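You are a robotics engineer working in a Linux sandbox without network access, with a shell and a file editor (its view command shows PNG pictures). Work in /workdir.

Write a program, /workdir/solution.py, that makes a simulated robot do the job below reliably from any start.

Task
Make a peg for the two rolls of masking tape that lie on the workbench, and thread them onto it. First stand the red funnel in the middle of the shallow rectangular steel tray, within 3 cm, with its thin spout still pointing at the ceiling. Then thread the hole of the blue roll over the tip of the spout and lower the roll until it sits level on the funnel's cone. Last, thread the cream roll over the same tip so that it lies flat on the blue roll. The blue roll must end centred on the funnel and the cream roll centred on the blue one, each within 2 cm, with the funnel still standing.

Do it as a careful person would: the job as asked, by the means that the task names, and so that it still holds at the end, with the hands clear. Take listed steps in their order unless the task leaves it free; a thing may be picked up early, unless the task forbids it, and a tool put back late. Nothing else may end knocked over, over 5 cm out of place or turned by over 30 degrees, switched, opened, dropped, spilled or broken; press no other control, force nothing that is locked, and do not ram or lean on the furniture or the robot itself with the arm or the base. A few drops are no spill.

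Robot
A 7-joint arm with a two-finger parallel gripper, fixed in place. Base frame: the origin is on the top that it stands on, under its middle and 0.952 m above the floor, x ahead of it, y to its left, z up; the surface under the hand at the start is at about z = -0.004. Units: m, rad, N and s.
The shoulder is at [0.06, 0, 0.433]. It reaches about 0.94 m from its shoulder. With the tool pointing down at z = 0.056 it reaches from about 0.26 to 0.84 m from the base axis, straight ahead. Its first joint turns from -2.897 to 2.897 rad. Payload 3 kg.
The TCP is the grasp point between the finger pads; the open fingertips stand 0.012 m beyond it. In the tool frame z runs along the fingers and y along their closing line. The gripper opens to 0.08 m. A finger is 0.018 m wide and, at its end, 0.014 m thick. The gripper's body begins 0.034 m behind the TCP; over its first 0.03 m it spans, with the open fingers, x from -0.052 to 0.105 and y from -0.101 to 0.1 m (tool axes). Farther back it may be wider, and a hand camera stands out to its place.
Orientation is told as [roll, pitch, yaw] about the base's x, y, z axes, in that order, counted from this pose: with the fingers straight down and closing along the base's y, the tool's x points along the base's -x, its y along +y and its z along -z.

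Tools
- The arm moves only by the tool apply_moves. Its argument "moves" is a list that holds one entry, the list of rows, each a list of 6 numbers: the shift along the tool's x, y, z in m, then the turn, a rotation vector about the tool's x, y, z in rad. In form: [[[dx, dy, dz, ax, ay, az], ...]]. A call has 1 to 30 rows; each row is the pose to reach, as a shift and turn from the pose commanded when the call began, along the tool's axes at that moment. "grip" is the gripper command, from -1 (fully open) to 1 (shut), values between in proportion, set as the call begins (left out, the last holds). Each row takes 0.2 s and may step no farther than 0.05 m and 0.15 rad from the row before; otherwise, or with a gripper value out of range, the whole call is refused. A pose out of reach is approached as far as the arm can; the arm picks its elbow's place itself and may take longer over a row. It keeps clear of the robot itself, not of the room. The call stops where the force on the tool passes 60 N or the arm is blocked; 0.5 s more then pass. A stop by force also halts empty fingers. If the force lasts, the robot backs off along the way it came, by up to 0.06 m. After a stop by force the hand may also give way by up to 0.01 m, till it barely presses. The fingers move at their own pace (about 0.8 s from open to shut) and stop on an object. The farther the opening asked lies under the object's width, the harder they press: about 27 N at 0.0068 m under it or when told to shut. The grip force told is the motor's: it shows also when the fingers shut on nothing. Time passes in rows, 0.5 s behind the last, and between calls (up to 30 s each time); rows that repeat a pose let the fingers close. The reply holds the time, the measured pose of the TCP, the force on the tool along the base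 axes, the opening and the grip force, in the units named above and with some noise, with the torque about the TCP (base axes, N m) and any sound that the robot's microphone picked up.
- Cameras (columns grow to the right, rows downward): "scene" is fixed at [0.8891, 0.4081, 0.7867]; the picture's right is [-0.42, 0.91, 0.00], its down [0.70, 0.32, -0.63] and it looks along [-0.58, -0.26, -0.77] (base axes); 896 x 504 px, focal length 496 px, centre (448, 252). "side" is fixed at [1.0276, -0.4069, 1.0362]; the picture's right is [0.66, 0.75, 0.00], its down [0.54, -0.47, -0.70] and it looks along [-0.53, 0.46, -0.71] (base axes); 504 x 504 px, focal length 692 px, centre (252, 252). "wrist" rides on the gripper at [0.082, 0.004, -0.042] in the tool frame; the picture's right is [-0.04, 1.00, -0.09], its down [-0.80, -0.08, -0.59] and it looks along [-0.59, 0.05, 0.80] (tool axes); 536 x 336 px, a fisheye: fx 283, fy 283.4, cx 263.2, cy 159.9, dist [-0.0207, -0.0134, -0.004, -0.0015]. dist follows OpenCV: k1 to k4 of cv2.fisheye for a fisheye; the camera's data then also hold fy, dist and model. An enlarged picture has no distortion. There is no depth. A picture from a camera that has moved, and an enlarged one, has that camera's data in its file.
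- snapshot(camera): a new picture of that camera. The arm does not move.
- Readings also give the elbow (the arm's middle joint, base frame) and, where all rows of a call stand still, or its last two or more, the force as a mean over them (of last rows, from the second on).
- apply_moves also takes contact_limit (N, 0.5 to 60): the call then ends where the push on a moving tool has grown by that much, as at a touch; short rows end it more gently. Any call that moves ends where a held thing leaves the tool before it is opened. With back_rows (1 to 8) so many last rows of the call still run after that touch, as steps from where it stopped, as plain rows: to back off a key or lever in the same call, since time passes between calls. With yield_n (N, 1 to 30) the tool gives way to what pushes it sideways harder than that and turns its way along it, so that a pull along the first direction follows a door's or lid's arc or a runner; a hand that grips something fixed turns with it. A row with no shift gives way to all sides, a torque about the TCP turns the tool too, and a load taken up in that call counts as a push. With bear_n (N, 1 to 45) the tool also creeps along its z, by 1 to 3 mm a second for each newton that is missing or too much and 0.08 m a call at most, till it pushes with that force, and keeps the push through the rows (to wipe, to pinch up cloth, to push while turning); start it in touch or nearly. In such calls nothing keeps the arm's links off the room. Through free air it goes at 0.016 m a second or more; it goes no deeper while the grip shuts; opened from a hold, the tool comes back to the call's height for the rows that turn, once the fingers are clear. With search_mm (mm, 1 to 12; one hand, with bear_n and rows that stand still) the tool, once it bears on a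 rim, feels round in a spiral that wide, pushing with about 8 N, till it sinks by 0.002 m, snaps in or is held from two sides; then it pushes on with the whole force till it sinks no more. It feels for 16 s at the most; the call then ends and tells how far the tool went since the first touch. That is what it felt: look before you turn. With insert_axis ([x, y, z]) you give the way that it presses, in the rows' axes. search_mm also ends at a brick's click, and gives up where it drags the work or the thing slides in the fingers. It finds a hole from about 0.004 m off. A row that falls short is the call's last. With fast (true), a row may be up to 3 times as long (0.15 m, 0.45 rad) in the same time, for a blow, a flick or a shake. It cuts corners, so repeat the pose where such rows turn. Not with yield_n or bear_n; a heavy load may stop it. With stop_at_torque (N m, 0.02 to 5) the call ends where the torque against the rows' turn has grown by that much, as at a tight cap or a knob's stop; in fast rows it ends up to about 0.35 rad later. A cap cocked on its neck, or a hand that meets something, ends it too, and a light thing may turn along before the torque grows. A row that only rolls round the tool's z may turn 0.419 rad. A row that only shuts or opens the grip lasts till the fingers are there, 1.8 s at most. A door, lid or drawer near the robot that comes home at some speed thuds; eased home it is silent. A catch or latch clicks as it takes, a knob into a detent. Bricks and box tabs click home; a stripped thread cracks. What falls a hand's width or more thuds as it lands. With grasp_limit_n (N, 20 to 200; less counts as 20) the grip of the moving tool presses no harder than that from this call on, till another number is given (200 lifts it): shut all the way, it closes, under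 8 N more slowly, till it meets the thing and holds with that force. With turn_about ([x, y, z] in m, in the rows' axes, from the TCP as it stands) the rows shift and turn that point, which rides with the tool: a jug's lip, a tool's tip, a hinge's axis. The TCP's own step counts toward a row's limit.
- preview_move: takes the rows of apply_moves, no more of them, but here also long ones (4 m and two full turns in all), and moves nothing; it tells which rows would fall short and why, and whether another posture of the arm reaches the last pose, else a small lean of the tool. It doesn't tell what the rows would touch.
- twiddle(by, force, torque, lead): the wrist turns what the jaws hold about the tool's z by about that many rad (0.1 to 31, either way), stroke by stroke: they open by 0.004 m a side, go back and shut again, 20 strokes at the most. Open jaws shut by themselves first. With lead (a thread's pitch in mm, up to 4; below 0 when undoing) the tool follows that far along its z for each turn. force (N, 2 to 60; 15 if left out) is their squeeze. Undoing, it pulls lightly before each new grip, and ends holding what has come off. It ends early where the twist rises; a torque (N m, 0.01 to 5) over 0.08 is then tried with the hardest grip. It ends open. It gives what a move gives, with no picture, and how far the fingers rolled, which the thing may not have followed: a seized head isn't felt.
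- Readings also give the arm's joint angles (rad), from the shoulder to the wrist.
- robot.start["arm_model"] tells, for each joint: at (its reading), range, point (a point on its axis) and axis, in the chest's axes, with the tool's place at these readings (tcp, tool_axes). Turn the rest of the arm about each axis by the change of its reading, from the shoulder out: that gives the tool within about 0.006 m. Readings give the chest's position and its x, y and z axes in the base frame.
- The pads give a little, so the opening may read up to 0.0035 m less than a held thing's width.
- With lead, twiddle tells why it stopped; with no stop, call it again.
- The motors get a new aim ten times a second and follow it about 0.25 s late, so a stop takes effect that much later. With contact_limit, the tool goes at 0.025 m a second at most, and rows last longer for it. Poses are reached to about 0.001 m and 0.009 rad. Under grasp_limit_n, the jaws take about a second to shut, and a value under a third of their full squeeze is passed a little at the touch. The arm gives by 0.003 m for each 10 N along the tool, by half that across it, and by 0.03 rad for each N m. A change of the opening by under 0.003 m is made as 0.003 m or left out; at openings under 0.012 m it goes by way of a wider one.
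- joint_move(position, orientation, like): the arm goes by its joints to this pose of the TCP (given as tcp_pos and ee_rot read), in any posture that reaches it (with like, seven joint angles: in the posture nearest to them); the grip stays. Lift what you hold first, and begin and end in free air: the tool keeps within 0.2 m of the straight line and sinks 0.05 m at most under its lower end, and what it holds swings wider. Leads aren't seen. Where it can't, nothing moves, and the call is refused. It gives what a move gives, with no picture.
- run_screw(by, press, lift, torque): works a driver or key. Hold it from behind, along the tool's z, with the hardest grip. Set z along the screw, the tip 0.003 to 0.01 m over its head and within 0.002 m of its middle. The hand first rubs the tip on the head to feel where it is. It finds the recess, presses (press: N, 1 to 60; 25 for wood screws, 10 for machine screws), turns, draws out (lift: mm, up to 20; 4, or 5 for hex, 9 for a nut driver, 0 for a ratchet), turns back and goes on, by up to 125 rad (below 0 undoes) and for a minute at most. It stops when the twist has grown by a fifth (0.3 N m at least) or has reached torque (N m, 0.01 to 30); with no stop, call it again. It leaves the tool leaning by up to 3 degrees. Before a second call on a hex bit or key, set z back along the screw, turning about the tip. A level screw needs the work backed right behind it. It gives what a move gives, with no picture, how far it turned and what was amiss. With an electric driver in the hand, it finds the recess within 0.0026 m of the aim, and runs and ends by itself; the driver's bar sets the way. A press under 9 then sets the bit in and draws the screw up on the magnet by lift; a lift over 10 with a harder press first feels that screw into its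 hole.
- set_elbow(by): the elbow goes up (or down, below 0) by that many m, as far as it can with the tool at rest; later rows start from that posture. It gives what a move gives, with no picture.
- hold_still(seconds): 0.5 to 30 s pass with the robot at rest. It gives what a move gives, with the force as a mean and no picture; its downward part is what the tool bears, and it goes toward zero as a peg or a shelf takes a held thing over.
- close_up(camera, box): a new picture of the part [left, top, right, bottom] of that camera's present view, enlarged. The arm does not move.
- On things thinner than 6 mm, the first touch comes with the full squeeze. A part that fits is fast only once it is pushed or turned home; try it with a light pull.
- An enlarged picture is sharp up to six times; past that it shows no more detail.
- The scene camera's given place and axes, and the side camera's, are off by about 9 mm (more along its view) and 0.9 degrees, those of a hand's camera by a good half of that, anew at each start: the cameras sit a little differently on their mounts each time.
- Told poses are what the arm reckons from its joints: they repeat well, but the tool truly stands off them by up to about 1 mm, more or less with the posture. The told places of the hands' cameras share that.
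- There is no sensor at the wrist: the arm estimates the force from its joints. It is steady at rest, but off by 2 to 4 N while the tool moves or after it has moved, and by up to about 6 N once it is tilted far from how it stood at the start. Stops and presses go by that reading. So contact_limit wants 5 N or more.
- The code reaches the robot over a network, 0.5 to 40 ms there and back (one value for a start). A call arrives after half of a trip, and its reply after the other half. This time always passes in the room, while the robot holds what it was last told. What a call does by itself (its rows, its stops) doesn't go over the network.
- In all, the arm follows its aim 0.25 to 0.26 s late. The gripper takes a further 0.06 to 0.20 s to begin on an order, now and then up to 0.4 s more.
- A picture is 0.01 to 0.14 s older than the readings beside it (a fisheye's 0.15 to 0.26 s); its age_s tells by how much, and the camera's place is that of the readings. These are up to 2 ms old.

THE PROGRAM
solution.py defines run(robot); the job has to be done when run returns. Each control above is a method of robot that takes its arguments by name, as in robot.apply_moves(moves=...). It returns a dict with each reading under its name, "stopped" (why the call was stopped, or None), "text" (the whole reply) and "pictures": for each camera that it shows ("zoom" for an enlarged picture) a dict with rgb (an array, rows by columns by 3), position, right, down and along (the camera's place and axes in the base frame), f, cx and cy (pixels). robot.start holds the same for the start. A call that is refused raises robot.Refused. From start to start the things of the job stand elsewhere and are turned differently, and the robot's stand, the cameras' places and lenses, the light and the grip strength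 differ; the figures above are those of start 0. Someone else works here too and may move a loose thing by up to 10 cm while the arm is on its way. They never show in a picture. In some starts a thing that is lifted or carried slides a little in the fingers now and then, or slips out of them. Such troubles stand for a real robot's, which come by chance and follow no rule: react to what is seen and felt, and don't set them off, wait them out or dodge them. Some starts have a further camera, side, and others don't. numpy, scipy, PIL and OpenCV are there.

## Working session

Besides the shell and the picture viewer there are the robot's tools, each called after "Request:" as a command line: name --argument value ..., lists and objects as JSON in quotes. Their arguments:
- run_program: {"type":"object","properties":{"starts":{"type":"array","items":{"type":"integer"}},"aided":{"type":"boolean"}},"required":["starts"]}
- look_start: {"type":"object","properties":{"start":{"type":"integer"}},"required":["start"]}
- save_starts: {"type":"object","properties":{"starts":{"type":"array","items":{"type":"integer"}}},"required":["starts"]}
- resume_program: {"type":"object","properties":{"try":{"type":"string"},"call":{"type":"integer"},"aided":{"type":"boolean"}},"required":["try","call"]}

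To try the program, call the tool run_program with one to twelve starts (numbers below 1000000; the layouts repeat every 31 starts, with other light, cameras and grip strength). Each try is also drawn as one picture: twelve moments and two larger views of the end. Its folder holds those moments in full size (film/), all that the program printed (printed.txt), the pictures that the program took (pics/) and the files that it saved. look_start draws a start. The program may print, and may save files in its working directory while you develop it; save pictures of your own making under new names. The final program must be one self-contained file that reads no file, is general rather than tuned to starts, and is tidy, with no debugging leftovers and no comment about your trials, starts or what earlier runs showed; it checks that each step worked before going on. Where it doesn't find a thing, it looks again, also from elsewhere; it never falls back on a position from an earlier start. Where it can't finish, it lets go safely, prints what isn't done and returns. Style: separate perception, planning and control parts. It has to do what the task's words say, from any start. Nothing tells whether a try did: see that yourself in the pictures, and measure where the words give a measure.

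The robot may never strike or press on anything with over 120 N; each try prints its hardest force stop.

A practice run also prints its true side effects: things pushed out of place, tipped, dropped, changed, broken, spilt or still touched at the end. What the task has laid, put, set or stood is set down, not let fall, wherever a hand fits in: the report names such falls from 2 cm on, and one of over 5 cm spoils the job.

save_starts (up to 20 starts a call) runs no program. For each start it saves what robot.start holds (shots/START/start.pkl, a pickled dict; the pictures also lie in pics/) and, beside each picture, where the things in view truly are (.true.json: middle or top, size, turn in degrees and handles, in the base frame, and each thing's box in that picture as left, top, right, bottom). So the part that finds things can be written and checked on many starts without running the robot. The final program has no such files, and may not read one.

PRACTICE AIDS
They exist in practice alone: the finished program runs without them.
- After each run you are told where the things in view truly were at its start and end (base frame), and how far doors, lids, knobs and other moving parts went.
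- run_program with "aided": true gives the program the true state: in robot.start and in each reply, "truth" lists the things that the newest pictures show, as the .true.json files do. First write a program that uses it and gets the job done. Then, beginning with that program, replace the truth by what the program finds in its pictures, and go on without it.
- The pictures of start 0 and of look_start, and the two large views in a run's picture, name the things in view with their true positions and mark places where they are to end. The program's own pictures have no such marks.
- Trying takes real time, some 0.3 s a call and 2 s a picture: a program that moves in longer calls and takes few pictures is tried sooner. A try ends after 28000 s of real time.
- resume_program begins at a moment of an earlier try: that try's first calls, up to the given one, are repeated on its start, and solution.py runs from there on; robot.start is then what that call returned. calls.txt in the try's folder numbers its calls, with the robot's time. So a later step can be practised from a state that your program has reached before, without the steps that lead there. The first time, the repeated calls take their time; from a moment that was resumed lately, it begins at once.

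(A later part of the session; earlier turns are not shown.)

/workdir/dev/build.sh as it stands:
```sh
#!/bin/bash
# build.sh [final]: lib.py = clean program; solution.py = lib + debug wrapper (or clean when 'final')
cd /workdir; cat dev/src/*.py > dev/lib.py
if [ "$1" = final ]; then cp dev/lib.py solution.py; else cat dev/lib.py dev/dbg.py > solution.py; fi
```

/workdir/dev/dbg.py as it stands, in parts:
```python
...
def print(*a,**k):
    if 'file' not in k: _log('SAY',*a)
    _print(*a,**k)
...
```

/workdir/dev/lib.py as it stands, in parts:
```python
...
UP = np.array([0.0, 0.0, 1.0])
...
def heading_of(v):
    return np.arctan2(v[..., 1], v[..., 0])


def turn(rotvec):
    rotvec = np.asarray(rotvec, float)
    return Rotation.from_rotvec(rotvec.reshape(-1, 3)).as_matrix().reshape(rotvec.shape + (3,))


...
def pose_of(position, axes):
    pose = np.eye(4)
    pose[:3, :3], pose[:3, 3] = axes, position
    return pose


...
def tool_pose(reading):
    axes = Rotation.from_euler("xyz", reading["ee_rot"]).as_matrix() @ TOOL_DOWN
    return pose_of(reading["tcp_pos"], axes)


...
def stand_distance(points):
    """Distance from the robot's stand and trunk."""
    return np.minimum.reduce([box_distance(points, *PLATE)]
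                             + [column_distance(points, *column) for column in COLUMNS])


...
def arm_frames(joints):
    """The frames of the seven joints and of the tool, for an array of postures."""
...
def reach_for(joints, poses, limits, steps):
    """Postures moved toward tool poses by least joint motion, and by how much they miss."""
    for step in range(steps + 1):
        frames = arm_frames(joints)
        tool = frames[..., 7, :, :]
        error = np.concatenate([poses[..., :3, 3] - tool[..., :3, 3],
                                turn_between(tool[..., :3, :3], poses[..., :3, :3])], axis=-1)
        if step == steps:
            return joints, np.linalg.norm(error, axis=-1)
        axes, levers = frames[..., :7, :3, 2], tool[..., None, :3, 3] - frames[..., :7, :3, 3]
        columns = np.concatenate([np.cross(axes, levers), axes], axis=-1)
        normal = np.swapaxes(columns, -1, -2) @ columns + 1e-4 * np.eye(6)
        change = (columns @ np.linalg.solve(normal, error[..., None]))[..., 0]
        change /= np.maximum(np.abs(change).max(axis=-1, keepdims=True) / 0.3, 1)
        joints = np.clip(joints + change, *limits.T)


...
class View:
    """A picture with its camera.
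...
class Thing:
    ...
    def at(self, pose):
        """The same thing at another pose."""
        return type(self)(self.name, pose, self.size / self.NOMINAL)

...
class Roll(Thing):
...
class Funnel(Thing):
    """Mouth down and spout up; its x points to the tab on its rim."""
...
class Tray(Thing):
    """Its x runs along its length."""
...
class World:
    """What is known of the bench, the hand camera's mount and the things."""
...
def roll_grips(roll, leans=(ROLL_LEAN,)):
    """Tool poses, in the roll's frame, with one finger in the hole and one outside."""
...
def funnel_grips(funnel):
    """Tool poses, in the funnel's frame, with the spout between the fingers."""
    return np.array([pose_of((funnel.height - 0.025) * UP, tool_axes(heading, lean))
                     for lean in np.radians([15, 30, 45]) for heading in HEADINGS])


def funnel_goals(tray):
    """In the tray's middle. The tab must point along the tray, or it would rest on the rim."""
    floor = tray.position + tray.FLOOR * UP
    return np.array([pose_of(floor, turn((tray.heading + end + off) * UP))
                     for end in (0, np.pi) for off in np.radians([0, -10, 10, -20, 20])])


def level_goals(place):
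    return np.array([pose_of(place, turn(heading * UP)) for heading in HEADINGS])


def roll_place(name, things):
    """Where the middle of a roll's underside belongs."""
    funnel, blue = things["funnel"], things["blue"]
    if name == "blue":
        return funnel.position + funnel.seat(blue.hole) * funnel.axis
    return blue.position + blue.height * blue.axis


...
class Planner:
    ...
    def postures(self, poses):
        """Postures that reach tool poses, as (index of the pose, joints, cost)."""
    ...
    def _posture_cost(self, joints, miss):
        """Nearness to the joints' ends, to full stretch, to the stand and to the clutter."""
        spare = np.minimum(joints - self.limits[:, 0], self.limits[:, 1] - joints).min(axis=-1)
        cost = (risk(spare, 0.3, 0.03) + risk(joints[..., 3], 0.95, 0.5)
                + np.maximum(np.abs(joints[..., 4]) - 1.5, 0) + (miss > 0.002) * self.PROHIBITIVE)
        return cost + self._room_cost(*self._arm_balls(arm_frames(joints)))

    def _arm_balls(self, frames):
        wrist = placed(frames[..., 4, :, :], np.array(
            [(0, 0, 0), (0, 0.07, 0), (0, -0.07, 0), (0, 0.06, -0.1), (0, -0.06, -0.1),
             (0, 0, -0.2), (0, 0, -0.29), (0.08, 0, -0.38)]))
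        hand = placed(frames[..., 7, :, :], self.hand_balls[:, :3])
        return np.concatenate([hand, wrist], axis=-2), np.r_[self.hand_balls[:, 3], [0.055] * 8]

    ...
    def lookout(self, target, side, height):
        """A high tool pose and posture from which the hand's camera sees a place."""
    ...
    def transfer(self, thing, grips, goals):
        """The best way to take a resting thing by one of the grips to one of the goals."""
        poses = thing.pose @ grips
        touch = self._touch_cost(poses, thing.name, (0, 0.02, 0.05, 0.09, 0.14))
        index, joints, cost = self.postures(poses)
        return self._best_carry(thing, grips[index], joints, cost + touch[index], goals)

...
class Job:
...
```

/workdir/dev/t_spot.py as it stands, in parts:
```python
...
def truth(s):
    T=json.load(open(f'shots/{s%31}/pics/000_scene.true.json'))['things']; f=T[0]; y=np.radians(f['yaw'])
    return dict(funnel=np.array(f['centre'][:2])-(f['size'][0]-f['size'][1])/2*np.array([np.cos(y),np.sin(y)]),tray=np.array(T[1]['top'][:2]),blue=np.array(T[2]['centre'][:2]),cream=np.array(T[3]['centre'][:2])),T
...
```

```bash
cd /workdir && cat dev/src/30_plan.py dev/src/40_control.py
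```

```text
# ======================================================================================
# Planning: grips and goals
# ======================================================================================

# A roll is held by its wall with the hand leaning sideways this far, so that the spout passes
# in front of the palm while the back of the hand still clears the bench.
ROLL_LEAN = np.radians(50)
HEADINGS = np.radians(np.arange(0, 360, 15))
APPROACH_OPENING = 0.05
LIFT = 0.035
TRAVEL_HEIGHT = 0.39


def roll_grips(roll, leans=(ROLL_LEAN,)):
    """Tool poses, in the roll's frame, with one finger in the hole and one outside."""
    grips = []
    for lean, heading, side in itertools.product(leans, HEADINGS, (-1, 1)):
        axes = tool_axes(heading, lean)
        wall = side * (roll.radius + roll.hole) / 2 * axes[:, 1] + (roll.height - 0.001) * UP
        grips.append(pose_of(wall - 0.004 * np.sin(lean) * level(heading), axes))
    return np.array(grips)


def funnel_grips(funnel):
    """Tool poses, in the funnel's frame, with the spout between the fingers."""
    return np.array([pose_of((funnel.height - 0.025) * UP, tool_axes(heading, lean))
                     for lean in np.radians([15, 30, 45]) for heading in HEADINGS])


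def funnel_goals(tray):
    """In the tray's middle. The tab must point along the tray, or it would rest on the rim."""
    floor = tray.position + tray.FLOOR * UP
    return np.array([pose_of(floor, turn((tray.heading + end + off) * UP))
                     for end in (0, np.pi) for off in np.radians([0, -10, 10, -20, 20])])


def level_goals(place):
    return np.array([pose_of(place, turn(heading * UP)) for heading in HEADINGS])


def roll_place(name, things):
    """Where the middle of a roll's underside belongs."""
    funnel, blue = things["funnel"], things["blue"]
    if name == "blue":
        return funnel.position + funnel.seat(blue.hole) * funnel.axis
    return blue.position + blue.height * blue.axis


def levelled(thing, place):
    """The thing's pose when it is put upright at a place with the least turn."""
    swing = unit(np.cross(thing.axis, UP)) * thing.tilt
    return pose_of(place, turn(swing) @ thing.pose[:3, :3])


def is_threaded(roll, funnel):
    middle = funnel.local(roll.position + roll.height / 2 * roll.axis)
    return np.hypot(*middle[:2]) < roll.hole and 0 < middle[2] < funnel.height


def headroom(thing, funnel):
    """How far a thing must rise from where it rests before it may go sideways."""
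    if isinstance(thing, Roll) and is_threaded(thing, funnel):
        return funnel.position[2] + funnel.height + 0.025 - thing.position[2]
    return LIFT


# ======================================================================================
# Planning: ways for the arm
# ======================================================================================

@dataclass
class Carry:
    """Tool poses from the grip to where the thing hangs over its goal."""
    cost: float
    grip: np.ndarray
    joints: np.ndarray
    path: np.ndarray
    end: np.ndarray


def risk(clearance, comfort, least):
    """A cost that grows as a clearance shrinks, and is prohibitive under the least."""
    return (3 * (np.maximum(comfort - clearance, 0) / (comfort - least)) ** 2
            + (clearance < least) * Planner.PROHIBITIVE)


def box_edge_points(middle, half, spacing=0.008):
    corners = middle + half * np.array(list(itertools.product((-1, 1), repeat=3)))
    return np.vstack([np.linspace(a, b, 2 + int(np.linalg.norm(b - a) / spacing))
                      for a, b in itertools.combinations(corners, 2) if (a != b).sum() == 1])


class Planner:
    PROHIBITIVE = 100.0
    CARRY_HEIGHTS = (0.0, 0.05, 0.13, 0.2, 0.29)

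    def __init__(self, world, limits, camera):
        """Camera is the hand camera's pose in the tool frame."""
        self.world, self.limits, self.camera = world, limits, camera
        housing = camera[:3, 3] - 0.02 * camera[:3, 2]
        self.hand_balls = np.array(
            [(0, y, z, 0.021) for y in np.linspace(-0.083, 0.083, 6) for z in (-0.053, -0.092)]
            + [(0, y, -0.008, 0.02) for y in (-0.033, 0.033)]
            + [(-0.039, 0, -0.066, 0.024), (*housing, 0.026), (0.05, 0, -0.086, 0.014),
               (0, 0.085, -0.115, 0.02), (-0.05, -0.05, -0.132, 0.028), (0, 0, -0.14, 0.05),
               (0, 0, -0.19, 0.05), (0, 0, -0.22, 0.055)])
        boxes = np.vstack([hand_boxes(APPROACH_OPENING), [[(-0.041, 0, -0.066), (0.011, 0.016, 0.02)],
                                                          [housing, (0.018, 0.018, 0.018)]]])
        self.hand_points = np.vstack([box_edge_points(*box) for box in boxes])

    # ---- costs ----

    def postures(self, poses):
        """Postures that reach tool poses, as (index of the pose, joints, cost)."""
        seeds = np.array([(-0.8 * swivel, 0.4, swivel, 2.0, 0, 0.9, roll)
                          for swivel in (0, -0.6, 0.6) for roll in (-2.7, -0.8, 1.1)])
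        index = np.repeat(np.arange(len(poses)), len(seeds))
        joints = np.tile(seeds, (len(poses), 1))
        joints[:, 0] += heading_of(poses[index, :3, 3] - 0.2 * poses[index, :3, 2] - SHOULDER)
        joints, miss = reach_for(np.clip(joints, *self.limits.T), poses[index], self.limits, 40)
        cost = self._posture_cost(joints, miss) + 0.2 * np.abs(joints[:, 2] * joints[:, 1])
        _, distinct = np.unique(np.c_[index, np.round(joints / 0.4)], axis=0, return_index=True)
        keep = distinct[cost[distinct] < self.PROHIBITIVE]
        return index[keep], joints[keep], cost[keep]

    def _posture_cost(self, joints, miss):
        """Nearness to the joints' ends, to full stretch, to the stand and to the clutter."""
        spare = np.minimum(joints - self.limits[:, 0], self.limits[:, 1] - joints).min(axis=-1)
        cost = (risk(spare, 0.3, 0.03) + risk(joints[..., 3], 0.95, 0.5)
                + np.maximum(np.abs(joints[..., 4]) - 1.5, 0) + (miss > 0.002) * self.PROHIBITIVE)
        return cost + self._room_cost(*self._arm_balls(arm_frames(joints)))

    def _arm_balls(self, frames):
        wrist = placed(frames[..., 4, :, :], np.array(
            [(0, 0, 0), (0, 0.07, 0), (0, -0.07, 0), (0, 0.06, -0.1), (0, -0.06, -0.1),
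             (0, 0, -0.2), (0, 0, -0.29), (0.08, 0, -0.38)]))
        hand = placed(frames[..., 7, :, :], self.hand_balls[:, :3])
        return np.concatenate([hand, wrist], axis=-2), np.r_[self.hand_balls[:, 3], [0.055] * 8]

    def _room_cost(self, middles, radii):
        cost = risk((stand_distance(middles) - radii).min(axis=-1), 0.04, 0.006)
        if self.world.clutter is not None:
            cost += risk((self.world.clutter.distance(middles) - radii).min(axis=-1), 0.06, 0.004)
        return cost

    def _touch_cost(self, poses, name, rises):
        """Nearness of the hand to the bench and to the other things as it comes down to poses."""
        poses, back = np.unique(np.round(poses, 5) + 0.0, axis=0, return_inverse=True)
        rises = np.reshape(rises, (-1, 1, 1, 1)) * UP
        points = placed(poses, self.hand_points) + rises
        gaps = np.min([thing.distance(points) for thing in self.world.others(name)], axis=0)
        balls = placed(poses, self.hand_balls[:, :3]) + rises
        cost = (risk(gaps.min(axis=(0, 2)), 0.02, 0.001)
                + risk(points[0, ..., 2].min(axis=-1) - self.world.bench, 0.006, 0.002)
                + self._room_cost(balls, self.hand_balls[:, 3]).max(axis=0))
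        return cost[back.ravel()]

    def _trace(self, joints, paths):
        """The postures along paths of tool poses, and the cost of each of them."""
        trail, misses = [], []
        for step in range(paths.shape[1]):
            joints, miss = reach_for(joints, paths[:, step], self.limits, 3)
            trail.append(joints)
            misses.append(miss)
        trail = np.stack(trail, axis=1)
        return trail, self._posture_cost(trail, np.stack(misses, axis=1))

    # ---- looking and leaving ----

    def lookout(self, target, side, height):
        """A high tool pose and posture from which the hand's camera sees a place."""
        outward = unit((target - SHOULDER) * (1, 1, 0))
        for swing, farthest in ((0.8, 0.58), (0.5, 0.54), (0.2, 0.48)):
            radius = np.clip((target - SHOULDER) @ outward, 0.85 - farthest, farthest)
            eye = (SHOULDER * (1, 1, 0) + radius * outward - side * 0.1 * np.cross(UP, outward)
                   + height * UP)
            along = unit(target - eye)
            right = unit(np.cross(level(heading_of(outward) + side * swing), along))
            axes = np.column_stack([right, np.cross(along, right), along]) @ turn((-0.1, 0, 0))
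            pose = pose_of(eye, axes) @ np.linalg.inv(self.camera)
            _, joints, cost = self.postures(pose[None])
            if len(cost) and cost.min() < 2:
                return pose, joints[cost.argmin()]
        return None

    def way_up(self, pose, joints, straight):
        """Tool poses from a pose up to the travelling height, and the posture there."""
        outward = unit((pose[:3, 3] - SHOULDER) * (1, 1, 0))
        rise = max(TRAVEL_HEIGHT - pose[2, 3], 0.0)
        knee = shifted(pose, min(straight, rise) * UP)
        asides = np.array([0.0, 0.07, -0.07, 0.14, -0.14, 0.21, -0.21])
        paths = np.array([[between(pose, knee, share) for share in np.linspace(0.25, 1, 4)]
                          + [between(knee, shifted(pose, rise * UP + aside * outward), share)
                             for share in np.linspace(0.1, 1, 10)] for aside in asides])
        trail, cost = self._trace(np.tile(joints, (len(paths), 1)), paths)
        best = np.argmin(cost.mean(axis=1) + cost[:, -1] + np.abs(asides))
        return [knee, paths[best, -1]], trail[best, -1]

    # ---- carrying ----

    def transfer(self, thing, grips, goals):
        """The best way to take a resting thing by one of the grips to one of the goals."""
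        poses = thing.pose @ grips
        touch = self._touch_cost(poses, thing.name, (0, 0.02, 0.05, 0.09, 0.14))
        index, joints, cost = self.postures(poses)
        return self._best_carry(thing, grips[index], joints, cost + touch[index], goals)

    def carry_on(self, thing, tool, joints, goals):
        """The best way to one of the goals for a thing that has been lifted."""
        grip = np.linalg.inv(thing.pose) @ tool
        return self._best_carry(thing, grip[None], joints[None], np.zeros(1), goals, lifted=True)

    def _best_carry(self, thing, grips, joints, start_cost, goals, lifted=False):
        if not len(grips):
            return None
        funnel = self.world.things["funnel"]
        lift = 0.0 if lifted else headroom(thing, funnel)
        hover = headroom(thing.at(goals[0]), funnel)
        ends = goals[None] @ grips[:, None]
        end_cost = self._touch_cost(ends.reshape(-1, 4, 4), thing.name, (0.04, 0.07, hover))
        wrists = ends[..., :3, 3] - 0.207 * ends[..., :3, 2]
        end_cost = end_cost.reshape(ends.shape[:2]) + risk(
            0.8 - np.linalg.norm(wrists - SHOULDER, axis=-1), 0.08, 0.0)
        twists = wrap(heading_of(goals[:, :3, 0]) - heading_of(levelled(thing, UP)[:3, 0]))
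        twists = np.stack([twists, twists - 2 * np.pi * np.sign(twists)], axis=-1)
        heights, bends = np.array(self.CARRY_HEIGHTS), np.array([0.0, 0.4, 1.2, 1.2])
        bounds = ((start_cost[:, None] + end_cost)[:, :, None, None, None]
                  + 0.1 * twists[:, :, None, None] ** 2 + 6 * heights[:, None] + bends)
        order = np.argsort(bounds, axis=None)[:6000]
        best = None
        for batch in np.array_split(order, -(-len(order) // 150)):
            if bounds.flat[batch[0]] > (best.cost - 0.3 if best else self.PROHIBITIVE):
                break
            picks = np.unravel_index(batch, bounds.shape)
            routes = np.array([self._route(thing, lift, goals[g, :3, 3] + hover * UP, twists[g, t],
                                           heights[h], bend) for _, g, t, h, bend in zip(*picks)])
            paths = routes @ grips[picks[0], None]
            cost = bounds.flat[batch] + self._carry_cost(thing, routes, paths, joints[picks[0]], hover)
            k = cost.argmin()
            if cost[k] < (best.cost if best else self.PROHIBITIVE):
                best = Carry(cost[k], grips[picks[0][k]], joints[picks[0][k]], paths[k],
                             ends[picks[0][k], picks[1][k]])
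        return best

    def _route(self, thing, lift, end, twist, height, bend):
        """Poses of a thing on its way: straight, swung clear of the stand, or bent to a side."""
        start = thing.position + lift * UP
        middle, side = (start + end) / 2, unit(np.cross(UP, end - start))
        via = (middle, start + 0.25 * unit((start - PLATE[0]) * (1, 1, 0)),
               middle + 0.25 * side, middle - 0.25 * side)[bend]
        share = np.r_[np.zeros(4), np.linspace(0, 1, 20), np.ones(3)]
        s = share[:, None]
        points = (1 - s) ** 2 * start + 2 * s * (1 - s) * via + s ** 2 * end
        to_go = np.linalg.norm((end - points)[:, :2], axis=1)
        cruise = np.maximum(self.world.bench + LIFT + height, end[2] - 2 * np.maximum(to_go - 0.1, 0))
        cruise = np.maximum(cruise, start[2] - 2 * np.maximum(to_go[0] - to_go - 0.1, 0))
        risen = np.minimum(4 * share, 1) ** 3 if bend == 1 else np.minimum(np.arange(len(s)) / 4, 1)
        sunk = np.maximum(np.arange(len(s)) - len(s) + 4, 0) / 3
        points[:, 2] = (start[2] + risen * (cruise - start[2])) * (1 - sunk) + sunk * end[2]
        swing = unit(np.cross(thing.axis, UP)) * thing.tilt
        route = np.tile(np.eye(4), (len(s), 1, 1))
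        route[:, :3, 3] = points
        route[:, :3, :3] = (turn(s * twist * UP) @ turn(np.minimum(2 * s, 1) * swing)
                            @ thing.pose[:3, :3])
        return route

    def _carry_cost(self, thing, routes, paths, joints, hover):
        descent = np.repeat(paths[:, -1:], 3, axis=1)
        descent[:, :, 2, 3] -= hover * np.array([0.35, 0.7, 1.0])
        trail, cost = self._trace(joints, np.hstack([paths, descent]))
        rim = [thing.radius * SPOKES[::6] + z * UP for z in (0.0, 0.026)]
        if isinstance(thing, Funnel):
            rim[1] = [(thing.TAB * thing.radius, 0, 0)]
        load = placed(routes, np.vstack(rim))
        middles = np.concatenate([load, placed(paths, self.hand_balls[:, :3])], axis=-2)
        radii = np.r_[np.zeros(load.shape[-2]), self.hand_balls[:, 3]]
        gaps = np.min([other.distance(middles) - radii for other in self.world.others(thing.name)], 0)
        gaps = np.minimum(gaps, middles[..., 2] - radii - self.world.bench)
        cost[:, :routes.shape[1]] += self._room_cost(load, 0.003) + risk(gaps.min(-1), 0.02, 0.005) / 2
        leap = np.abs(np.diff(trail, axis=1)).max(axis=(1, 2))
        return 0.5 * cost.max(axis=1) + cost.mean(axis=1) * 2 + 5 * np.maximum(leap - 0.3, 0) \
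            + (cost.max(axis=1) > self.PROHIBITIVE / 2) * self.PROHIBITIVE


# ======================================================================================
# Control
# ======================================================================================

class Setback(Exception):
    """A step did not go as planned."""


class Arm:
    ROW_TIME, MOST_ROWS = 0.2, 28
    TURN_SPEED = 0.5

    def __init__(self, robot):
        self.robot, self.reading = robot, robot.start

    pose = property(lambda self: tool_pose(self.reading))
    joints = property(lambda self: np.array(self.reading["joint angles"]))
    opening = property(lambda self: self.reading["grip_width"])

    def _rows(self, poses):
        relative = np.linalg.inv(self.pose) @ np.array(poses)
        return np.hstack([relative[:, :3, 3], turn_between(np.eye(3), relative[:, :3, :3])]).tolist()

    def _steps(self, poses, speed):
        """Poses one row apart along the straight lines through the given ones."""
        poses = [self.pose, *poses]
        gaps = np.array([pose_gap(*pair) for pair in zip(poses, poses[1:])])
        times = np.r_[0, np.cumsum((gaps / (speed, self.TURN_SPEED)).max(axis=1) + 1e-9)]
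        ticks = np.linspace(0, times[-1], int(times[-1] / self.ROW_TIME) + 2)[1:]
        places = np.minimum(np.interp(ticks, times, np.arange(len(poses))), len(poses) - 1 - 1e-9)
        return [between(poses[int(at)], poses[int(at) + 1], at % 1) for at in places]

    def can_follow(self, poses):
        return "would fall short" not in self.robot.preview_move(moves=[self._rows(poses)])["text"]

    def follow(self, poses, speed=0.2):
        """Go through tool poses and come to rest at the last."""
        steps = self._steps(poses, speed)
        for first in range(0, len(steps), self.MOST_ROWS):
            part = steps[first:first + self.MOST_ROWS]
            self.reading = self.robot.apply_moves(moves=[self._rows(part + part[-1:] * 2)])
            distance, angle = pose_gap(self.pose, part[-1])
            if self.reading["stopped"] or distance > 0.008 or angle > 0.04:
                raise Setback(self.reading["stopped"] or "the arm fell short")

    def lower_to_touch(self, depth):
        """Go down slowly by at most depth. Tells whether something was touched."""
        steps = self._steps([shifted(self.pose, -depth * UP)], max(0.008, depth / 5))
        self.reading = self.robot.apply_moves(moves=[self._rows(steps)], contact_limit=5)
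        return bool(self.reading["stopped"])

    def jump(self, pose, joints):
        """Go by the joints from one high pose to another."""
        angles = Rotation.from_matrix(pose[:3, :3] @ TOOL_DOWN).as_euler("xyz")
        try:
            self.reading = self.robot.joint_move(
                position=pose[:3, 3].tolist(), orientation=angles.tolist(), like=joints.tolist())
        except self.robot.Refused as refusal:
            raise Setback(str(refusal)) from refusal
        if self.reading["stopped"]:
            raise Setback(self.reading["stopped"])
        self.follow([pose])

    def set_opening(self, opening, **options):
        grip = float(np.clip(1 - 2 * opening / FULL_OPENING, -1, 1))
        self.reading = self.robot.apply_moves(moves=[[[0.0] * 6]], grip=grip, **options)

    def hand_view(self, mount):
        picture = self.robot.snapshot(camera="wrist")["pictures"]["wrist"]
        return View(picture, self.pose, self.opening, mount)

    def room_views(self):
        cameras = [name for name in self.robot.start["pictures"] if name != "wrist"]
        return [View(self.robot.snapshot(camera=name)["pictures"][name]) for name in cameras]
```

```bash
cd /workdir && cat dev/src/50_job.py
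```

```text
# ======================================================================================
# The job
# ======================================================================================

class Job:
    STEPS = ("funnel", "blue", "cream")
    LOOKOUTS = ((1, 0.48), (-1, 0.55))      # side and height of the camera
    MOST_TURNS = 14

    def __init__(self, robot):
        self.arm, self.world = Arm(robot), World()
        self.things = None
        camera = np.linalg.inv(self.arm.pose) @ View(robot.start["pictures"]["wrist"]).told
        self.planner = Planner(self.world, np.array(robot.start["arm_model"]["range"]), camera)
        self.held, self.grip = None, None

    def work(self):
        self.survey()
        for _ in range(self.MOST_TURNS):
            undone = self.undone()
            if not undone:
                return
            name = undone[0]
            try:
                self.put_in_place(name)
            except Setback as setback:
                print(f"{name}: {setback}")
                self.let_go()
            self.inspect(name)

    def undone(self):
        """The steps that the last look showed not to be done."""
        things = self.world.things
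        funnel, tray = things["funnel"], things["tray"]
        good = {"funnel": np.linalg.norm((funnel.position - tray.position)[:2]) < 0.016
                and funnel.tilt < np.radians(4)}
        for name in ("blue", "cream"):
            good[name] = (np.linalg.norm(things[name].position - roll_place(name, things)) < 0.012
                          and things[name].tilt < np.radians(10))
        return [name for name in self.STEPS if not good[name]]

    # ---- looking ----

    def view(self):
        return self.arm.hand_view(self.world.mount)

    def rise(self, straight=0.12):
        if self.arm.pose[2, 3] < TRAVEL_HEIGHT - 0.02:
            self.arm.follow(self.planner.way_up(self.arm.pose, self.arm.joints, straight)[0])

    def parallax_views(self):
        views = [self.view()]
        pose = self.arm.pose
        for direction in views[0].axes.T[:2]:
            self.arm.follow([shifted(pose, 0.035 * direction)])
            views.append(self.view())
        return views

    def look_at(self, place, parallax=False):
        """Views of a place from two sides, each as a list of views a little apart."""
        self.rise()
        if self.arm.opening < FULL_OPENING - 0.005:
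            self.arm.set_opening(FULL_OPENING)
        stations = []
        lookouts = [self.planner.lookout(place, *lookout) for lookout in self.LOOKOUTS]
        for pose, joints in sorted(filter(None, lookouts),
                                   key=lambda lookout: np.abs(lookout[1] - self.arm.joints).max()):
            try:
                self.arm.jump(pose, joints)
                stations.append(self.parallax_views() if parallax else [self.view()])
            except Setback as setback:
                print(f"a lookout was left out: {setback}")
        return stations

    def survey(self):
        self.rise()
        plan_views = [PlanView(view, self.world.bench) for view in self.arm.room_views()]
        places = [guess.position for name in NAMES for guess in spot_in_all(name, plan_views, 0.09)[:1]]
        stations = [station for place in places for station in self.look_at(place, parallax=True)]
        self.world.calibrate(stations)

    def inspect(self, name):
        views = [station[0] for station in self.look_at(self.world.things[name].position)]
        for other in (name, "tray") + self.STEPS[:self.STEPS.index(name)]:
            self.world.find_anyhow(other, views)

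    # ---- handling ----

    def goals(self, name):
        things = self.world.things
        return funnel_goals(things["tray"]) if name == "funnel" else level_goals(roll_place(name, things))

    def put_in_place(self, name):
        self.pick_up(name)
        self.carry(name)
        self.set_down(name)

    def pick_up(self, name):
        thing = self.world.things[name]
        grips = funnel_grips(thing) if name == "funnel" else roll_grips(thing)
        plan = self.planner.transfer(thing, grips, self.goals(name))
        if plan is None:
            raise Setback("there is no clear way to take it")
        way, joints = self.planner.way_up(thing.pose @ plan.grip, plan.joints, 0.12)
        self.rise()
        self.arm.jump(way[-1], joints)
        self.arm.follow(way[:1])
        if not self.arm.can_follow([thing.pose @ plan.grip, *plan.path, plan.end]):
            raise Setback("the arm cannot go the planned way")
        for height in (0.045, 0.0):
            seen = self.world.follow_resting(name, [self.view()])
            if seen is None or np.linalg.norm(seen.position - thing.position) > 0.015:
                raise Setback("it is no longer where it was")
            if height:
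                self.arm.set_opening(APPROACH_OPENING)
            target = shifted(thing.pose @ plan.grip, seen.position - thing.position + height * UP)
            self.arm.follow([target], speed=0.08)
        self.held, self.grip = name, np.linalg.inv(seen.pose) @ target
        self.arm.set_opening(0.0, grasp_limit_n=30 if name == "funnel" else 200)
        self.check_hold()
        self.arm.follow([shifted(target, headroom(seen, self.world.things["funnel"]) * UP)], speed=0.06)

    def check_hold(self):
        if abs(self.arm.opening - self.world.things[self.held].grip_width) > 0.007:
            raise Setback("it is not in the fingers")

    def look_at_load(self):
        """See how the held thing sits in the fingers now."""
        self.check_hold()
        view = self.view()
        thing = self.world.follow_held(self.held, self.grip, view)
        if thing is None:
            raise Setback("it cannot be made out in the fingers")
        self.grip = np.linalg.inv(thing.pose) @ view.tool
        return thing, view

    def carry(self, name):
        thing, view = self.look_at_load()
        plan = self.planner.carry_on(thing, view.tool, self.arm.joints, self.goals(name))
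        if plan is None:
            raise Setback("there is no clear way to carry it")
        self.arm.follow(plan.path, speed=0.12)

    def aim(self, name):
        """Look at the load and at what lies under it. Gives the tool's pose for setting it down."""
        thing, view = self.look_at_load()
        base = "tray" if name == "funnel" else "funnel"
        if self.world.follow_resting(base, [view]) is None:
            raise Setback(f"the {base} is not where it was")
        return levelled(thing, self.goals(name)[0, :3, 3]) @ self.grip

    def set_down(self, name):
        target = self.aim(name)
        height = self.arm.pose[2, 3] - target[2, 3]
        self.arm.follow([shifted(target, height * UP), shifted(target, 0.025 * UP)], speed=0.06)
        target = self.aim(name)
        self.arm.follow([shifted(target, 0.02 * UP)], speed=0.03)
        self.arm.lower_to_touch(0.028)
        self.world.things[name] = self.world.things[name].at(target @ np.linalg.inv(self.grip))
        self.release()

    def release(self):
        self.arm.set_opening(self.arm.opening + (0.03 if self.held == "funnel" else 0.006))
        self.held = None
        self.arm.follow([shifted(self.arm.pose, 0.03 * UP)], speed=0.04)

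    def let_go(self):
        if self.held:
            self.release()


def run(robot):
    job = Job(robot)
    job.work()
    print("undone", job.undone())
```

```bash
cd /workdir && cat runs/008_start8/log.txt runs/008_start8/calls.txt; ls runs/008_start8; cat dev/t_spot.py dev/viz.py; nproc; free -g
```

```text
[2] calibrate False 0 [0. 0. 0. 0. 0. 0.] bench 0.0 0.0s
[2] SAY Traceback (most recent call last):
  File "solution.py", line 1500, in run
    try: _run(_Robot(robot))
         ~~~~^^^^^^^^^^^^^^^
  File "solution.py", line 1450, in run
    job.work()
    ~~~~~~~~^^
  File "solution.py", line 1296, in work
    undone = self.undone()
  File "solution.py", line 1310, in undone
    funnel, tray = things["funnel"], things["tray"]
                   ~~~~~~^^^^^^^^^^
KeyError: 'funnel'

[2] real 7s
1 2.4 s apply_moves
2 2.4 s snapshot
3 2.4 s snapshot
4 4.6 s snapshot
calls.txt
dbg.pkl
film
film.png
log.txt
pics
printed.txt
solution.py
import sys,json,pickle,time,os; sys.path.insert(0,'dev')
from lib import *
np.set_printoptions(precision=3,suppress=True,linewidth=200)
def truth(s):
    T=json.load(open(f'shots/{s%31}/pics/000_scene.true.json'))['things']; f=T[0]; y=np.radians(f['yaw'])
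    return dict(funnel=np.array(f['centre'][:2])-(f['size'][0]-f['size'][1])/2*np.array([np.cos(y),np.sin(y)]),tray=np.array(T[1]['top'][:2]),blue=np.array(T[2]['centre'][:2]),cream=np.array(T[3]['centre'][:2])),T
if __name__=='__main__':
  for s in sorted(map(int,os.listdir('shots'))):
    d=pickle.load(open(f'shots/{s}/start.pkl','rb')); tr,_=truth(s); out=f'{s:3d}'; t0=time.time()
    for cam in('scene','side'):
        P=PlanView(View(d['pictures'][cam]),-0.005)
        for k,c in dict(funnel=P.funnels(),tray=P.trays(),blue=P.rolls('blue'),cream=P.rolls('cream')).items():
            good=[x[0] for x in c if np.linalg.norm(x[1][:2]-tr[k])<0.085]; bad=[x[0] for x in c if np.linalg.norm(x[1][:2]-tr[k])>=0.085]
            g=max(good+[0]);b=max(bad+[0]); out+=f' {k[0]}{g*100:3.0f}/{b*100:2.0f}'+('!' if b>=g-0.05 else ' ')
        out+=' |'
    print(out,f'{time.time()-t0:.1f}')
from lib import *
def draw(view,things,k=2,crop=None):
    im=cv2.resize(view.rgb.astype(np.uint8)[...,::-1],None,fx=k,fy=k,interpolation=cv2.INTER_CUBIC)
    for t in things:
        rows,keep=open_edges(t,view,things)
        for u in view.project(placed(t.pose,rows[keep,0]))[0]:
            cv2.circle(im,tuple(np.round(((u+0.5)*k-0.5)*16).astype(int)),16,(0,255,0),-1,cv2.LINE_AA,4)
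    if crop is not None:
        c=view.project(np.array([crop[0]]))[0][0]*k; im=cv2.getRectSubPix(im,(crop[1],crop[1]),tuple(np.round(c)+0.5))
    return im
2
               total        used        free      shared  buff/cache   available
Mem:               3           0           3           0           0           3
Swap:              0           0           0
```

```bash
cd /workdir && cat > dev/t_look.py <<'EOF'
import sys,pickle,time; sys.path.insert(0,'dev')
from lib import *
from t_spot import truth
np.set_printoptions(precision=2,suppress=True,linewidth=200)
d=pickle.load(open('shots/8/start.pkl','rb'))
camera=np.linalg.inv(tool_pose(d))@View(d['pictures']['wrist']).told
print(d['arm_model'])
P=Planner(World(),np.array(d['arm_model']['range']),camera)
print(P.limits)
q=np.array(d['joint angles']); print(arm_frames(q)[7], tool_pose(d))
print(P._posture_cost(q[None],np.zeros(1)))
m,r=P._arm_balls(arm_frames(q[None])); print(stand_distance(m)-r)
print(P.postures(tool_pose(d)[None]))
for k,p in truth(8)[0].items():
    print(k,p,P.lookout(np.r_[p,0],1,0.48))
EOF
python dev/t_look.py
```

```text
{'at': [0.75695, -0.10908, 0.05603, 2.42374, 0.00855, 0.82624, 0.80652], 'range': [[-2.86234, 2.86234], [-1.72788, 1.72788], [-2.86234, 2.86234], [0.10472, 3.03687], [-2.86234, 2.86234], [-0.57596, 3.12414], [-3.64774, 2.07694]], 'point': [[0.06, 0.0, 0.0], [0.06, 0.0, 0.0], [0.035, -0.0236, 0.3142], [0.0913, 0.036, 0.3231], [0.3249, 0.2808, 0.1237], [0.3249, 0.2808, 0.1237], [0.3858, 0.3444, 0.0168]], 'axis': [[0.0, 0.0, 1.0], [-0.6867, 0.7269, 0.0], [-0.0792, -0.0748, 0.9941], [-0.7261, 0.6876, -0.0061], [0.5089, 0.5314, -0.6773], [-0.7221, 0.6918, 0.0002], [0.0003, 0.0005, -1.0]], 'slides': [False, False, False, False, False, False, False], 'tcp': [0.3858, 0.3445, -0.0832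], 'tool_axes': [[-1.0, -0.0003, -0.0003], [-0.0003, 1.0, 0.0005], [0.0003, 0.0005, -1.0]]}
[[-2.86  2.86]
 [-1.73  1.73]
 [-2.86  2.86]
 [ 0.1   3.04]
 [-2.86  2.86]
 [-0.58  3.12]
 [-3.65  2.08]]
[[-1.   -0.    0.    0.39]
 [-0.    1.    0.    0.34]
 [-0.    0.   -1.    0.35]
 [ 0.    0.    0.    1.  ]] [[-1.    0.    0.    0.39]
 [ 0.    1.    0.    0.34]
 [ 0.    0.   -1.    0.35]
 [ 0.    0.    0.    1.  ]]
[0.]
[[0.33 0.33 0.35 0.35 0.37 0.37 0.39 0.4  0.4  0.42 0.42 0.45 0.34 0.37 0.41 0.32 0.36 0.45 0.38 0.35 0.36 0.35 0.27 0.27 0.27 0.22 0.22 0.2  0.22 0.18]]
(array([], dtype=int64), array([], shape=(0, 7), dtype=float64), array([], dtype=float64))
funnel [0.62 0.42] None
tray [0.48 0.18] None
blue [0.3  0.07] None
cream [ 0.42 -0.03] None
```

```bash
cd /workdir && python - <<'EOF'
import re
p='dev/src/10_geometry.py'; s=open(p).read()
s=s.replace("""        axes, levers = frames[..., :7, :3, 2], tool[..., None, :3, 3] - frames[..., :7, :3, 3]
""","""        axes = np.where(np.arange(7)[:, None] % 2, frames[..., :7, :3, 1], frames[..., :7, :3, 2])
        levers = tool[..., None, :3, 3] - frames[..., :7, :3, 3]
""")
open(p,'w').write(s)
EOF
dev/build.sh; python dev/t_look.py | tail -22
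cat > dev/t_plan.py <<'EOF'
import sys,pickle,time,json; sys.path.insert(0,'dev')
from lib import *
from t_spot import truth
np.set_printoptions(precision=2,suppress=True,linewidth=200)
def world_of(s):
    xy,T=truth(s); w=World(); f,t,b,c=T[:4]
    w.bench=b['centre'][2]-b['size'][2]/2
    sc=b['size'][0]/2/0.0584
    w.things={'funnel':Funnel('funnel',pose_of(np.r_[xy['funnel'],w.bench],turn(np.radians(f['yaw'])*UP)),sc),
      'tray':Tray('tray',pose_of(np.r_[xy['tray'],w.bench],turn((np.radians(t['yaw'])+(0 if t['size'][0]>t['size'][1] else np.pi/2))*UP)),sc),
      'blue':Roll('blue',pose_of(np.r_[xy['blue'],w.bench],np.eye(3)),sc),'cream':Roll('cream',pose_of(np.r_[xy['cream'],w.bench],np.eye(3)),sc)}
    d=pickle.load(open(f'shots/{s}/start.pkl','rb'))
    camera=np.linalg.inv(tool_pose(d))@View(d['pictures']['wrist']).told
    return w,Planner(w,np.array(d['arm_model']['range']),camera),T
if __name__=='__main__':
  for s in (map(int,sys.argv[1:]) if sys.argv[1:] else range(20)):
    w,P,T=world_of(s)
    print(s,'looks',[int(P.lookout(t.position,*l) is not None) for t in w.things.values() for l in Job.LOOKOUTS])
    for name in Job.STEPS:
        t=w.things[name]; t0=time.time()
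        goals=funnel_goals(w.things['tray']) if name=='funnel' else level_goals(roll_place(name,w.things))
        r=P.transfer(t,funnel_grips(t) if name=='funnel' else roll_grips(t),goals)
        print('  ',name,t.position,f'{time.time()-t0:.1f}s',None if r is None else f"cost {r.cost:.2f} head {np.degrees(heading_of(r.path[0][:3,0])):.0f}->{np.degrees(heading_of(r.end[:3,0])):.0f} lean {np.degrees(np.arccos(-r.end[2,2])):.0f} zmax {r.path[:,2,3].max():.2f} q {r.joints}")
        w.things[name]=t.at(goals[0] if r is None else r.end@np.linalg.inv(r.grip))
EOF
python - <<'EOF'
import json
T=json.load(open('/workdir/shots/0/pics/000_scene.true.json'))['things']
for t in T: print({k:v for k,v in t.items() if k!='box'})
EOF
timeout 550 python dev/t_plan.py
```

```text
[[0.33 0.33 0.35 0.35 0.37 0.37 0.39 0.4  0.4  0.42 0.42 0.45 0.34 0.37 0.41 0.32 0.36 0.45 0.38 0.35 0.36 0.35 0.27 0.27 0.27 0.22 0.22 0.2  0.22 0.18]]
(array([0, 0, 0, 0, 0]), array([[ 0.17, -0.14,  0.64,  2.42,  0.11,  0.83,  0.73],
       [ 0.33, -0.12,  0.48,  2.42,  0.08,  0.83,  0.76],
       [ 0.93, -0.11, -0.11,  2.42, -0.02,  0.83,  0.83],
       [ 1.39, -0.13, -0.58,  2.42, -0.1 ,  0.83,  0.88],
       [ 1.56, -0.15, -0.74,  2.42, -0.13,  0.83,  0.91]]), array([0.02, 0.01, 0.  , 0.01, 0.02]))
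funnel [0.62 0.42] (array([[-0.13, -0.99,  0.06,  0.59],
       [-0.96,  0.11, -0.26,  0.34],
       [ 0.25, -0.09, -0.96,  0.42],
       [ 0.  ,  0.  ,  0.  ,  1.  ]]), array([ 0.71,  0.33, -0.08,  1.65, -0.24,  1.28, -0.74]))
tray [0.48 0.18] (array([[-0.27, -0.94, -0.21,  0.53],
       [-0.87,  0.34, -0.36,  0.14],
       [ 0.4 ,  0.09, -0.91,  0.41],
       [ 0.  ,  0.  ,  0.  ,  1.  ]]), array([ 0.45,  0.07, -0.06,  2.01, -0.25,  1.41, -0.77]))
blue [0.3  0.07] (array([[-0.37, -0.88, -0.29,  0.36],
       [-0.82,  0.46, -0.33,  0.03],
       [ 0.43,  0.12, -0.9 ,  0.41],
       [ 0.  ,  0.  ,  0.  ,  1.  ]]), array([ 0.3 , -0.49, -0.04,  2.6 , -0.27,  1.43, -0.76]))
cream [ 0.42 -0.03] (array([[-0.65, -0.67, -0.35,  0.44],
       [-0.64,  0.74, -0.21, -0.09],
       [ 0.4 ,  0.09, -0.91,  0.41],
       [ 0.  ,  0.  ,  0.  ,  1.  ]]), array([-0.21, -0.23,  0.1 ,  2.36, -0.24,  1.36, -0.78]))
{'name': 'funnel', 'centre': [0.686, 0.172, 0.063], 'size': [0.145, 0.124, 0.135], 'yaw': -80.0, 'tilt': 0, 'foot_top_z': [-0.004, 0.13]}
{'name': 'drip tray', 'top': [0.498, 0.072, 0.0], 'size': [0.202, 0.138], 'yaw': -59.0}
{'name': 'masking tape', 'centre': [0.229, 0.119, 0.009], 'size': [0.121, 0.121, 0.027], 'yaw': -140.0, 'tilt': 0, 'foot_top_z': [-0.004, 0.022]}
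{'name': 'masking tape', 'centre': [0.197, -0.059, 0.009], 'size': [0.121, 0.121, 0.027], 'yaw': -84.0, 'tilt': 0, 'foot_top_z': [-0.004, 0.022]}
{'name': 'yellow oil can', 'centre': [0.307, 0.492, 0.028], 'size': [0.064, 0.064, 0.081], 'yaw': 110.0, 'tilt': 91, 'foot_top_z': [-0.005, 0.061]}
{'name': 'yellow spout', 'centre': [0.301, 0.415, 0.002], 'size': [0.011, 0.013, 0.087], 'yaw': -28.0, 'tilt': 92, 'foot_top_z': [-0.005, 0.008]}
{'name': 'jointing paste tube', 'centre': [0.42, 0.422, 0.01], 'size': [0.04, 0.061, 0.173], 'yaw': -11.0, 'tilt': 85, 'foot_top_z': [-0.018, 0.038]}
{'name': 'oil can trigger', 'centre': [0.337, 0.555, 0.051], 'moves': 'turns', 'axis': [0.88, -0.47, 0.02], 'pivot': [0.35, 0.574, 0.044], 'now': -0.0, 'shut_open': [0.0, 12.0]}
{'name': 'metal bottle cap', 'centre': [0.2, 0.45, 0.004], 'size': [0.033, 0.033, 0.018], 'yaw': 7.0, 'tilt': 180, 'foot_top_z': [-0.004, 0.013]}
{'name': 'black pump head', 'centre': [0.323, 0.521, 0.023], 'size': [0.051, 0.042, 0.128], 'yaw': 111.0, 'tilt': 91, 'foot_top_z': [-0.004, 0.05]}
{'name': 'red screwdriver', 'centre': [0.392, 0.477, 0.003], 'size': [0.014, 0.014, 0.156], 'yaw': 171.0, 'tilt': 88, 'foot_top_z': [-0.007, 0.012]}
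{'name': 'oily rag', 'centre': [0.392, 0.502, -0.002], 'corners': [[0.402, 0.731, -0.004], [0.169, 0.558, -0.003], [0.48, 0.274, -0.004], [0.616, 0.415, -0.004]], 'top_z': 0.026, 'own_corners': [[0.273, 0.341, -0.004], [0.597, 0.364, -0.004], [0.424, 0.72, -0.004], [0.169, 0.558, -0.003]], 'lies_open': 1.0}
{'name': 'pump outlet', 'centre': [0.351, 0.586, 0.031], 'moves': 'turns', 'axis': [0.47, 0.88, -0.02], 'pivot': [0.351, 0.586, 0.022], 'now': -0.0, 'shut_open': [0.0, 4.0]}
{'name': 'cotton bud', 'centre': [0.251, 0.564, 0.0], 'size': [0.005, 0.006, 0.084], 'yaw': -47.0, 'tilt': 90, 'foot_top_z': [-0.003, 0.003]}
{'name': 'thinnest hex key', 'centre': [0.467, 0.572, -0.001], 'size': [0.004, 0.028, 0.122], 'yaw': 87.0, 'tilt': 90, 'foot_top_z': [-0.003, 0.001]}
0 looks [1, 1, 1, 1, 1, 1, 1, 1]
   funnel [ 0.68  0.18 -0.  ] 0.5s cost 0.07 head -35->-34 lean 15 zmax 0.14 q [ 0.28  0.79  0.    1.85 -0.56  0.39 -1.74]
   blue [ 0.23  0.12 -0.  ] 0.2s None
   cream [ 0.2  -0.06 -0.  ] 0.2s None
1 looks [1, 1, 1, 1, 1, 1, 1, 1]
   funnel [ 0.65  0.52 -0.  ] 0.4s cost 0.11 head 27->62 lean 30 zmax 0.13 q [ 0.69  1.11 -0.01  1.38 -0.63  0.18 -2.33]
   blue [ 0.47  0.34 -0.  ] 0.2s None
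   cream [ 0.31 -0.05 -0.  ] 0.4s cost 2.97 head 90->90 lean 50 zmax 0.17 q [-0.46  0.75  0.    2.44  1.15  0.85 -0.05]
2 looks [1, 1, 1, 1, 1, 1, 1, 1]
   funnel [ 0.66 -0.47 -0.01] 0.4s cost 0.14 head -117->-53 lean 15 zmax 0.12 q [-0.62  1.17  0.01  1.12 -0.36  0.84 -1.48]
   blue [ 0.26 -0.07 -0.01] 0.2s None
   cream [ 0.17 -0.16 -0.01] 0.2s None
3 looks [1, 1, 1, 1, 1, 1, 1, 1]
   funnel [ 0.79  0.41 -0.01] 0.4s cost 0.10 head 18->11 lean 30 zmax 0.14 q [ 0.46  1.28  0.07  1.04 -0.44  0.33 -2.62]
   blue [ 0.23 -0.15 -0.01] 0.2s None
   cream [ 0.34  0.1  -0.01] 0.2s None
4 looks [1, 1, 1, 1, 1, 1, 1, 1]
   funnel [ 0.28 -0.02 -0.  ] 0.4s cost 0.08 head 153->156 lean 45 zmax 0.14 q [-0.15  0.39 -0.04  2.71  0.28  0.84 -0.  ]
   blue [ 0.79 -0.06 -0.  ] 0.1s None
   cream [ 0.95  0.01 -0.  ] 0.1s None
5 looks [1, 1, 1, 1, 1, 1, 1, 1]
   funnel [ 0.83 -0.03 -0.  ] 0.4s cost 0.05 head -82->-83 lean 15 zmax 0.14 q [ 0.    1.16  0.01  1.09 -0.35  0.88 -1.48]
   blue [ 0.25  0.09 -0.  ] 0.2s None
   cream [ 0.24 -0.1  -0.  ] 0.4s cost 3.13 head 165->165 lean 50 zmax 0.18 q [-0.59  0.74 -0.    2.49 -0.35  0.8   0.03]
6 looks [1, 1, 1, 1, 1, 1, 1, 1]
   funnel [ 0.57  0.66 -0.01] 0.4s cost 0.11 head 37->69 lean 30 zmax 0.14 q [ 0.9   1.27  0.01  1.05 -0.42  0.33 -2.53]
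   blue [ 0.17  0.33 -0.01] 0.2s None
   cream [ 0.26  0.13 -0.01] 0.2s None
7 looks [1, 1, 1, 1, 1, 1, 1, 1]
   funnel [ 0.08 -0.83 -0.01] 0.4s cost 0.05 head -54->-21 lean 45 zmax 0.12 q [-1.54  1.33 -0.03  0.97  1.27  0.46  1.47]
   blue [ 0.1  -0.21 -0.01] 0.2s None
   cream [-0.06 -0.21 -0.01] 0.2s None
8 looks [1, 1, 1, 1, 1, 1, 1, 1]
   funnel [ 0.62  0.42 -0.01] 0.4s cost 0.05 head -18->-54 lean 45 zmax 0.13 q [ 0.73  0.95  0.    1.61 -1.43  0.67 -0.87]
   blue [ 0.3   0.07 -0.01] 0.2s None
   cream [ 0.42 -0.03 -0.01] 0.2s None
9 looks [1, 1, 1, 1, 1, 1, 1, 1]
   funnel [ 0.57 -0.66 -0.  ] 0.4s cost 0.19 head -58->-123 lean 30 zmax 0.14 q [-0.92  1.25 -0.01  1.11 -0.16  0.27 -2.9 ]
   blue [ 0.19 -0.32 -0.  ] 0.2s None
   cream [ 0.02 -0.43 -0.  ] 0.2s None
10 looks [1, 1, 1, 1, 1, 1, 1, 1]
   funnel [ 0.31  0.13 -0.  ] 0.5s cost 0.05 head -89->-89 lean 45 zmax 0.14 q [ 0.74  0.43 -0.01  2.63 -0.8   0.84 -0.09]
   blue [ 0.7   0.49 -0.  ] 0.2s None
   cream [ 0.56  0.62 -0.  ] 0.2s None
11 looks [1, 1, 1, 1, 1, 1, 1, 1]
   funnel [ 0.46  0.6  -0.  ] 0.5s cost 0.03 head 147->173 lean 45 zmax 0.13 q [0.81 1.19 0.01 1.12 0.85 1.17 0.9 ]
   blue [ 0.13  0.29 -0.  ] 0.2s None
   cream [ 0.21  0.14 -0.  ] 0.2s None
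12 looks [1, 1, 1, 1, 1, 1, 1, 1]
   funnel [ 0.28  0.76 -0.01] 0.4s cost 0.04 head 62->64 lean 15 zmax 0.13 q [ 1.29  1.18 -0.    1.15 -0.1   0.55 -2.86]
   blue [ 0.26  0.38 -0.01] 0.2s None
   cream [ 0.28  0.17 -0.01] 0.4s cost 2.78 head 180->180 lean 50 zmax 0.17 q [ 0.36  0.77  0.    2.4   0.37  0.84 -0.02]
13 looks [1, 1, 1, 1, 1, 1, 1, 1]
   funnel [ 0.59  0.48 -0.  ] 0.4s cost 0.13 head -36->11 lean 15 zmax 0.15 q [ 0.77  0.96 -0.01  1.47 -0.4   0.71 -1.44]
   blue [ 0.27  0.04 -0.  ] 0.2s None
   cream [ 0.28 -0.21 -0.  ] 0.2s None
14 looks [1, 1, 1, 1, 1, 1, 1, 1]
   funnel [ 0.24  0.15 -0.01] 0.4s cost 0.16 head -169->123 lean 45 zmax 0.13 q [ 0.59  0.46 -0.02  2.64  0.37  0.83  0.01]
   blue [ 0.54  0.41 -0.01] 0.2s None
   cream [ 0.46  0.53 -0.01] 0.2s None
15 looks [1, 1, 1, 1, 1, 1, 1, 1]
   funnel [ 0.42 -0.76 -0.  ] 0.4s cost 0.08 head -87->-102 lean 30 zmax 0.14 q [-1.09  1.3  -0.07  0.98 -0.37  0.4  -2.41]
   blue [ 0.03 -0.22 -0.  ] 0.2s None
   cream [-0.16 -0.3  -0.  ] 0.4s cost 3.03 head 15->15 lean 50 zmax 0.18 q [-2.28  0.88 -0.01  1.99  0.51  1.11  0.16]
16 looks [1, 1, 1, 1, 1, 1, 1, 1]
   funnel [ 0.81  0.07 -0.01] 0.4s cost 0.15 head -62->-131 lean 45 zmax 0.12 q [ 0.22  1.15  0.    1.24 -1.11  0.87 -1.03]
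   blue [ 0.31  0.14 -0.01] 0.2s None
   cream [ 0.27 -0.03 -0.01] 0.1s None
17 looks [1, 1, 1, 1, 1, 1, 1, 1]
   funnel [ 0.36 -0.69 -0.  ] 0.4s cost 0.03 head -77->-83 lean 15 zmax 0.13 q [-1.16  1.02 -0.    1.47 -0.11  0.4  -2.86]
   blue [ 0.01 -0.33 -0.  ] 0.2s None
   cream [-0.08 -0.2  -0.  ] 8.6s cost 4.39 head 105->75 lean 50 zmax 0.17 q [-2.01  0.75 -0.04  2.41 -0.72  0.84 -0.  ]
18 looks [1, 1, 1, 1, 1, 1, 1, 1]
   funnel [ 0.63  0.39 -0.01] 0.4s cost 0.13 head 125->169 lean 45 zmax 0.14 q [0.43 1.04 0.01 1.38 0.89 1.11 0.82]
   blue [ 0.32  0.17 -0.01] 0.2s None
   cream [ 0.26 -0.21 -0.01] 0.2s None
19 looks [1, 1, 1, 1, 1, 1, 1, 1]
   funnel [ 0.87  0.12 -0.01] 0.4s cost 0.07 head -27->-42 lean 30 zmax 0.14 q [ 0.15  1.21  0.01  1.11 -0.7   0.48 -1.94]
   blue [ 0.23  0.15 -0.01] 0.1s None
   cream [ 0.34 -0.03 -0.01] 0.2s None
```

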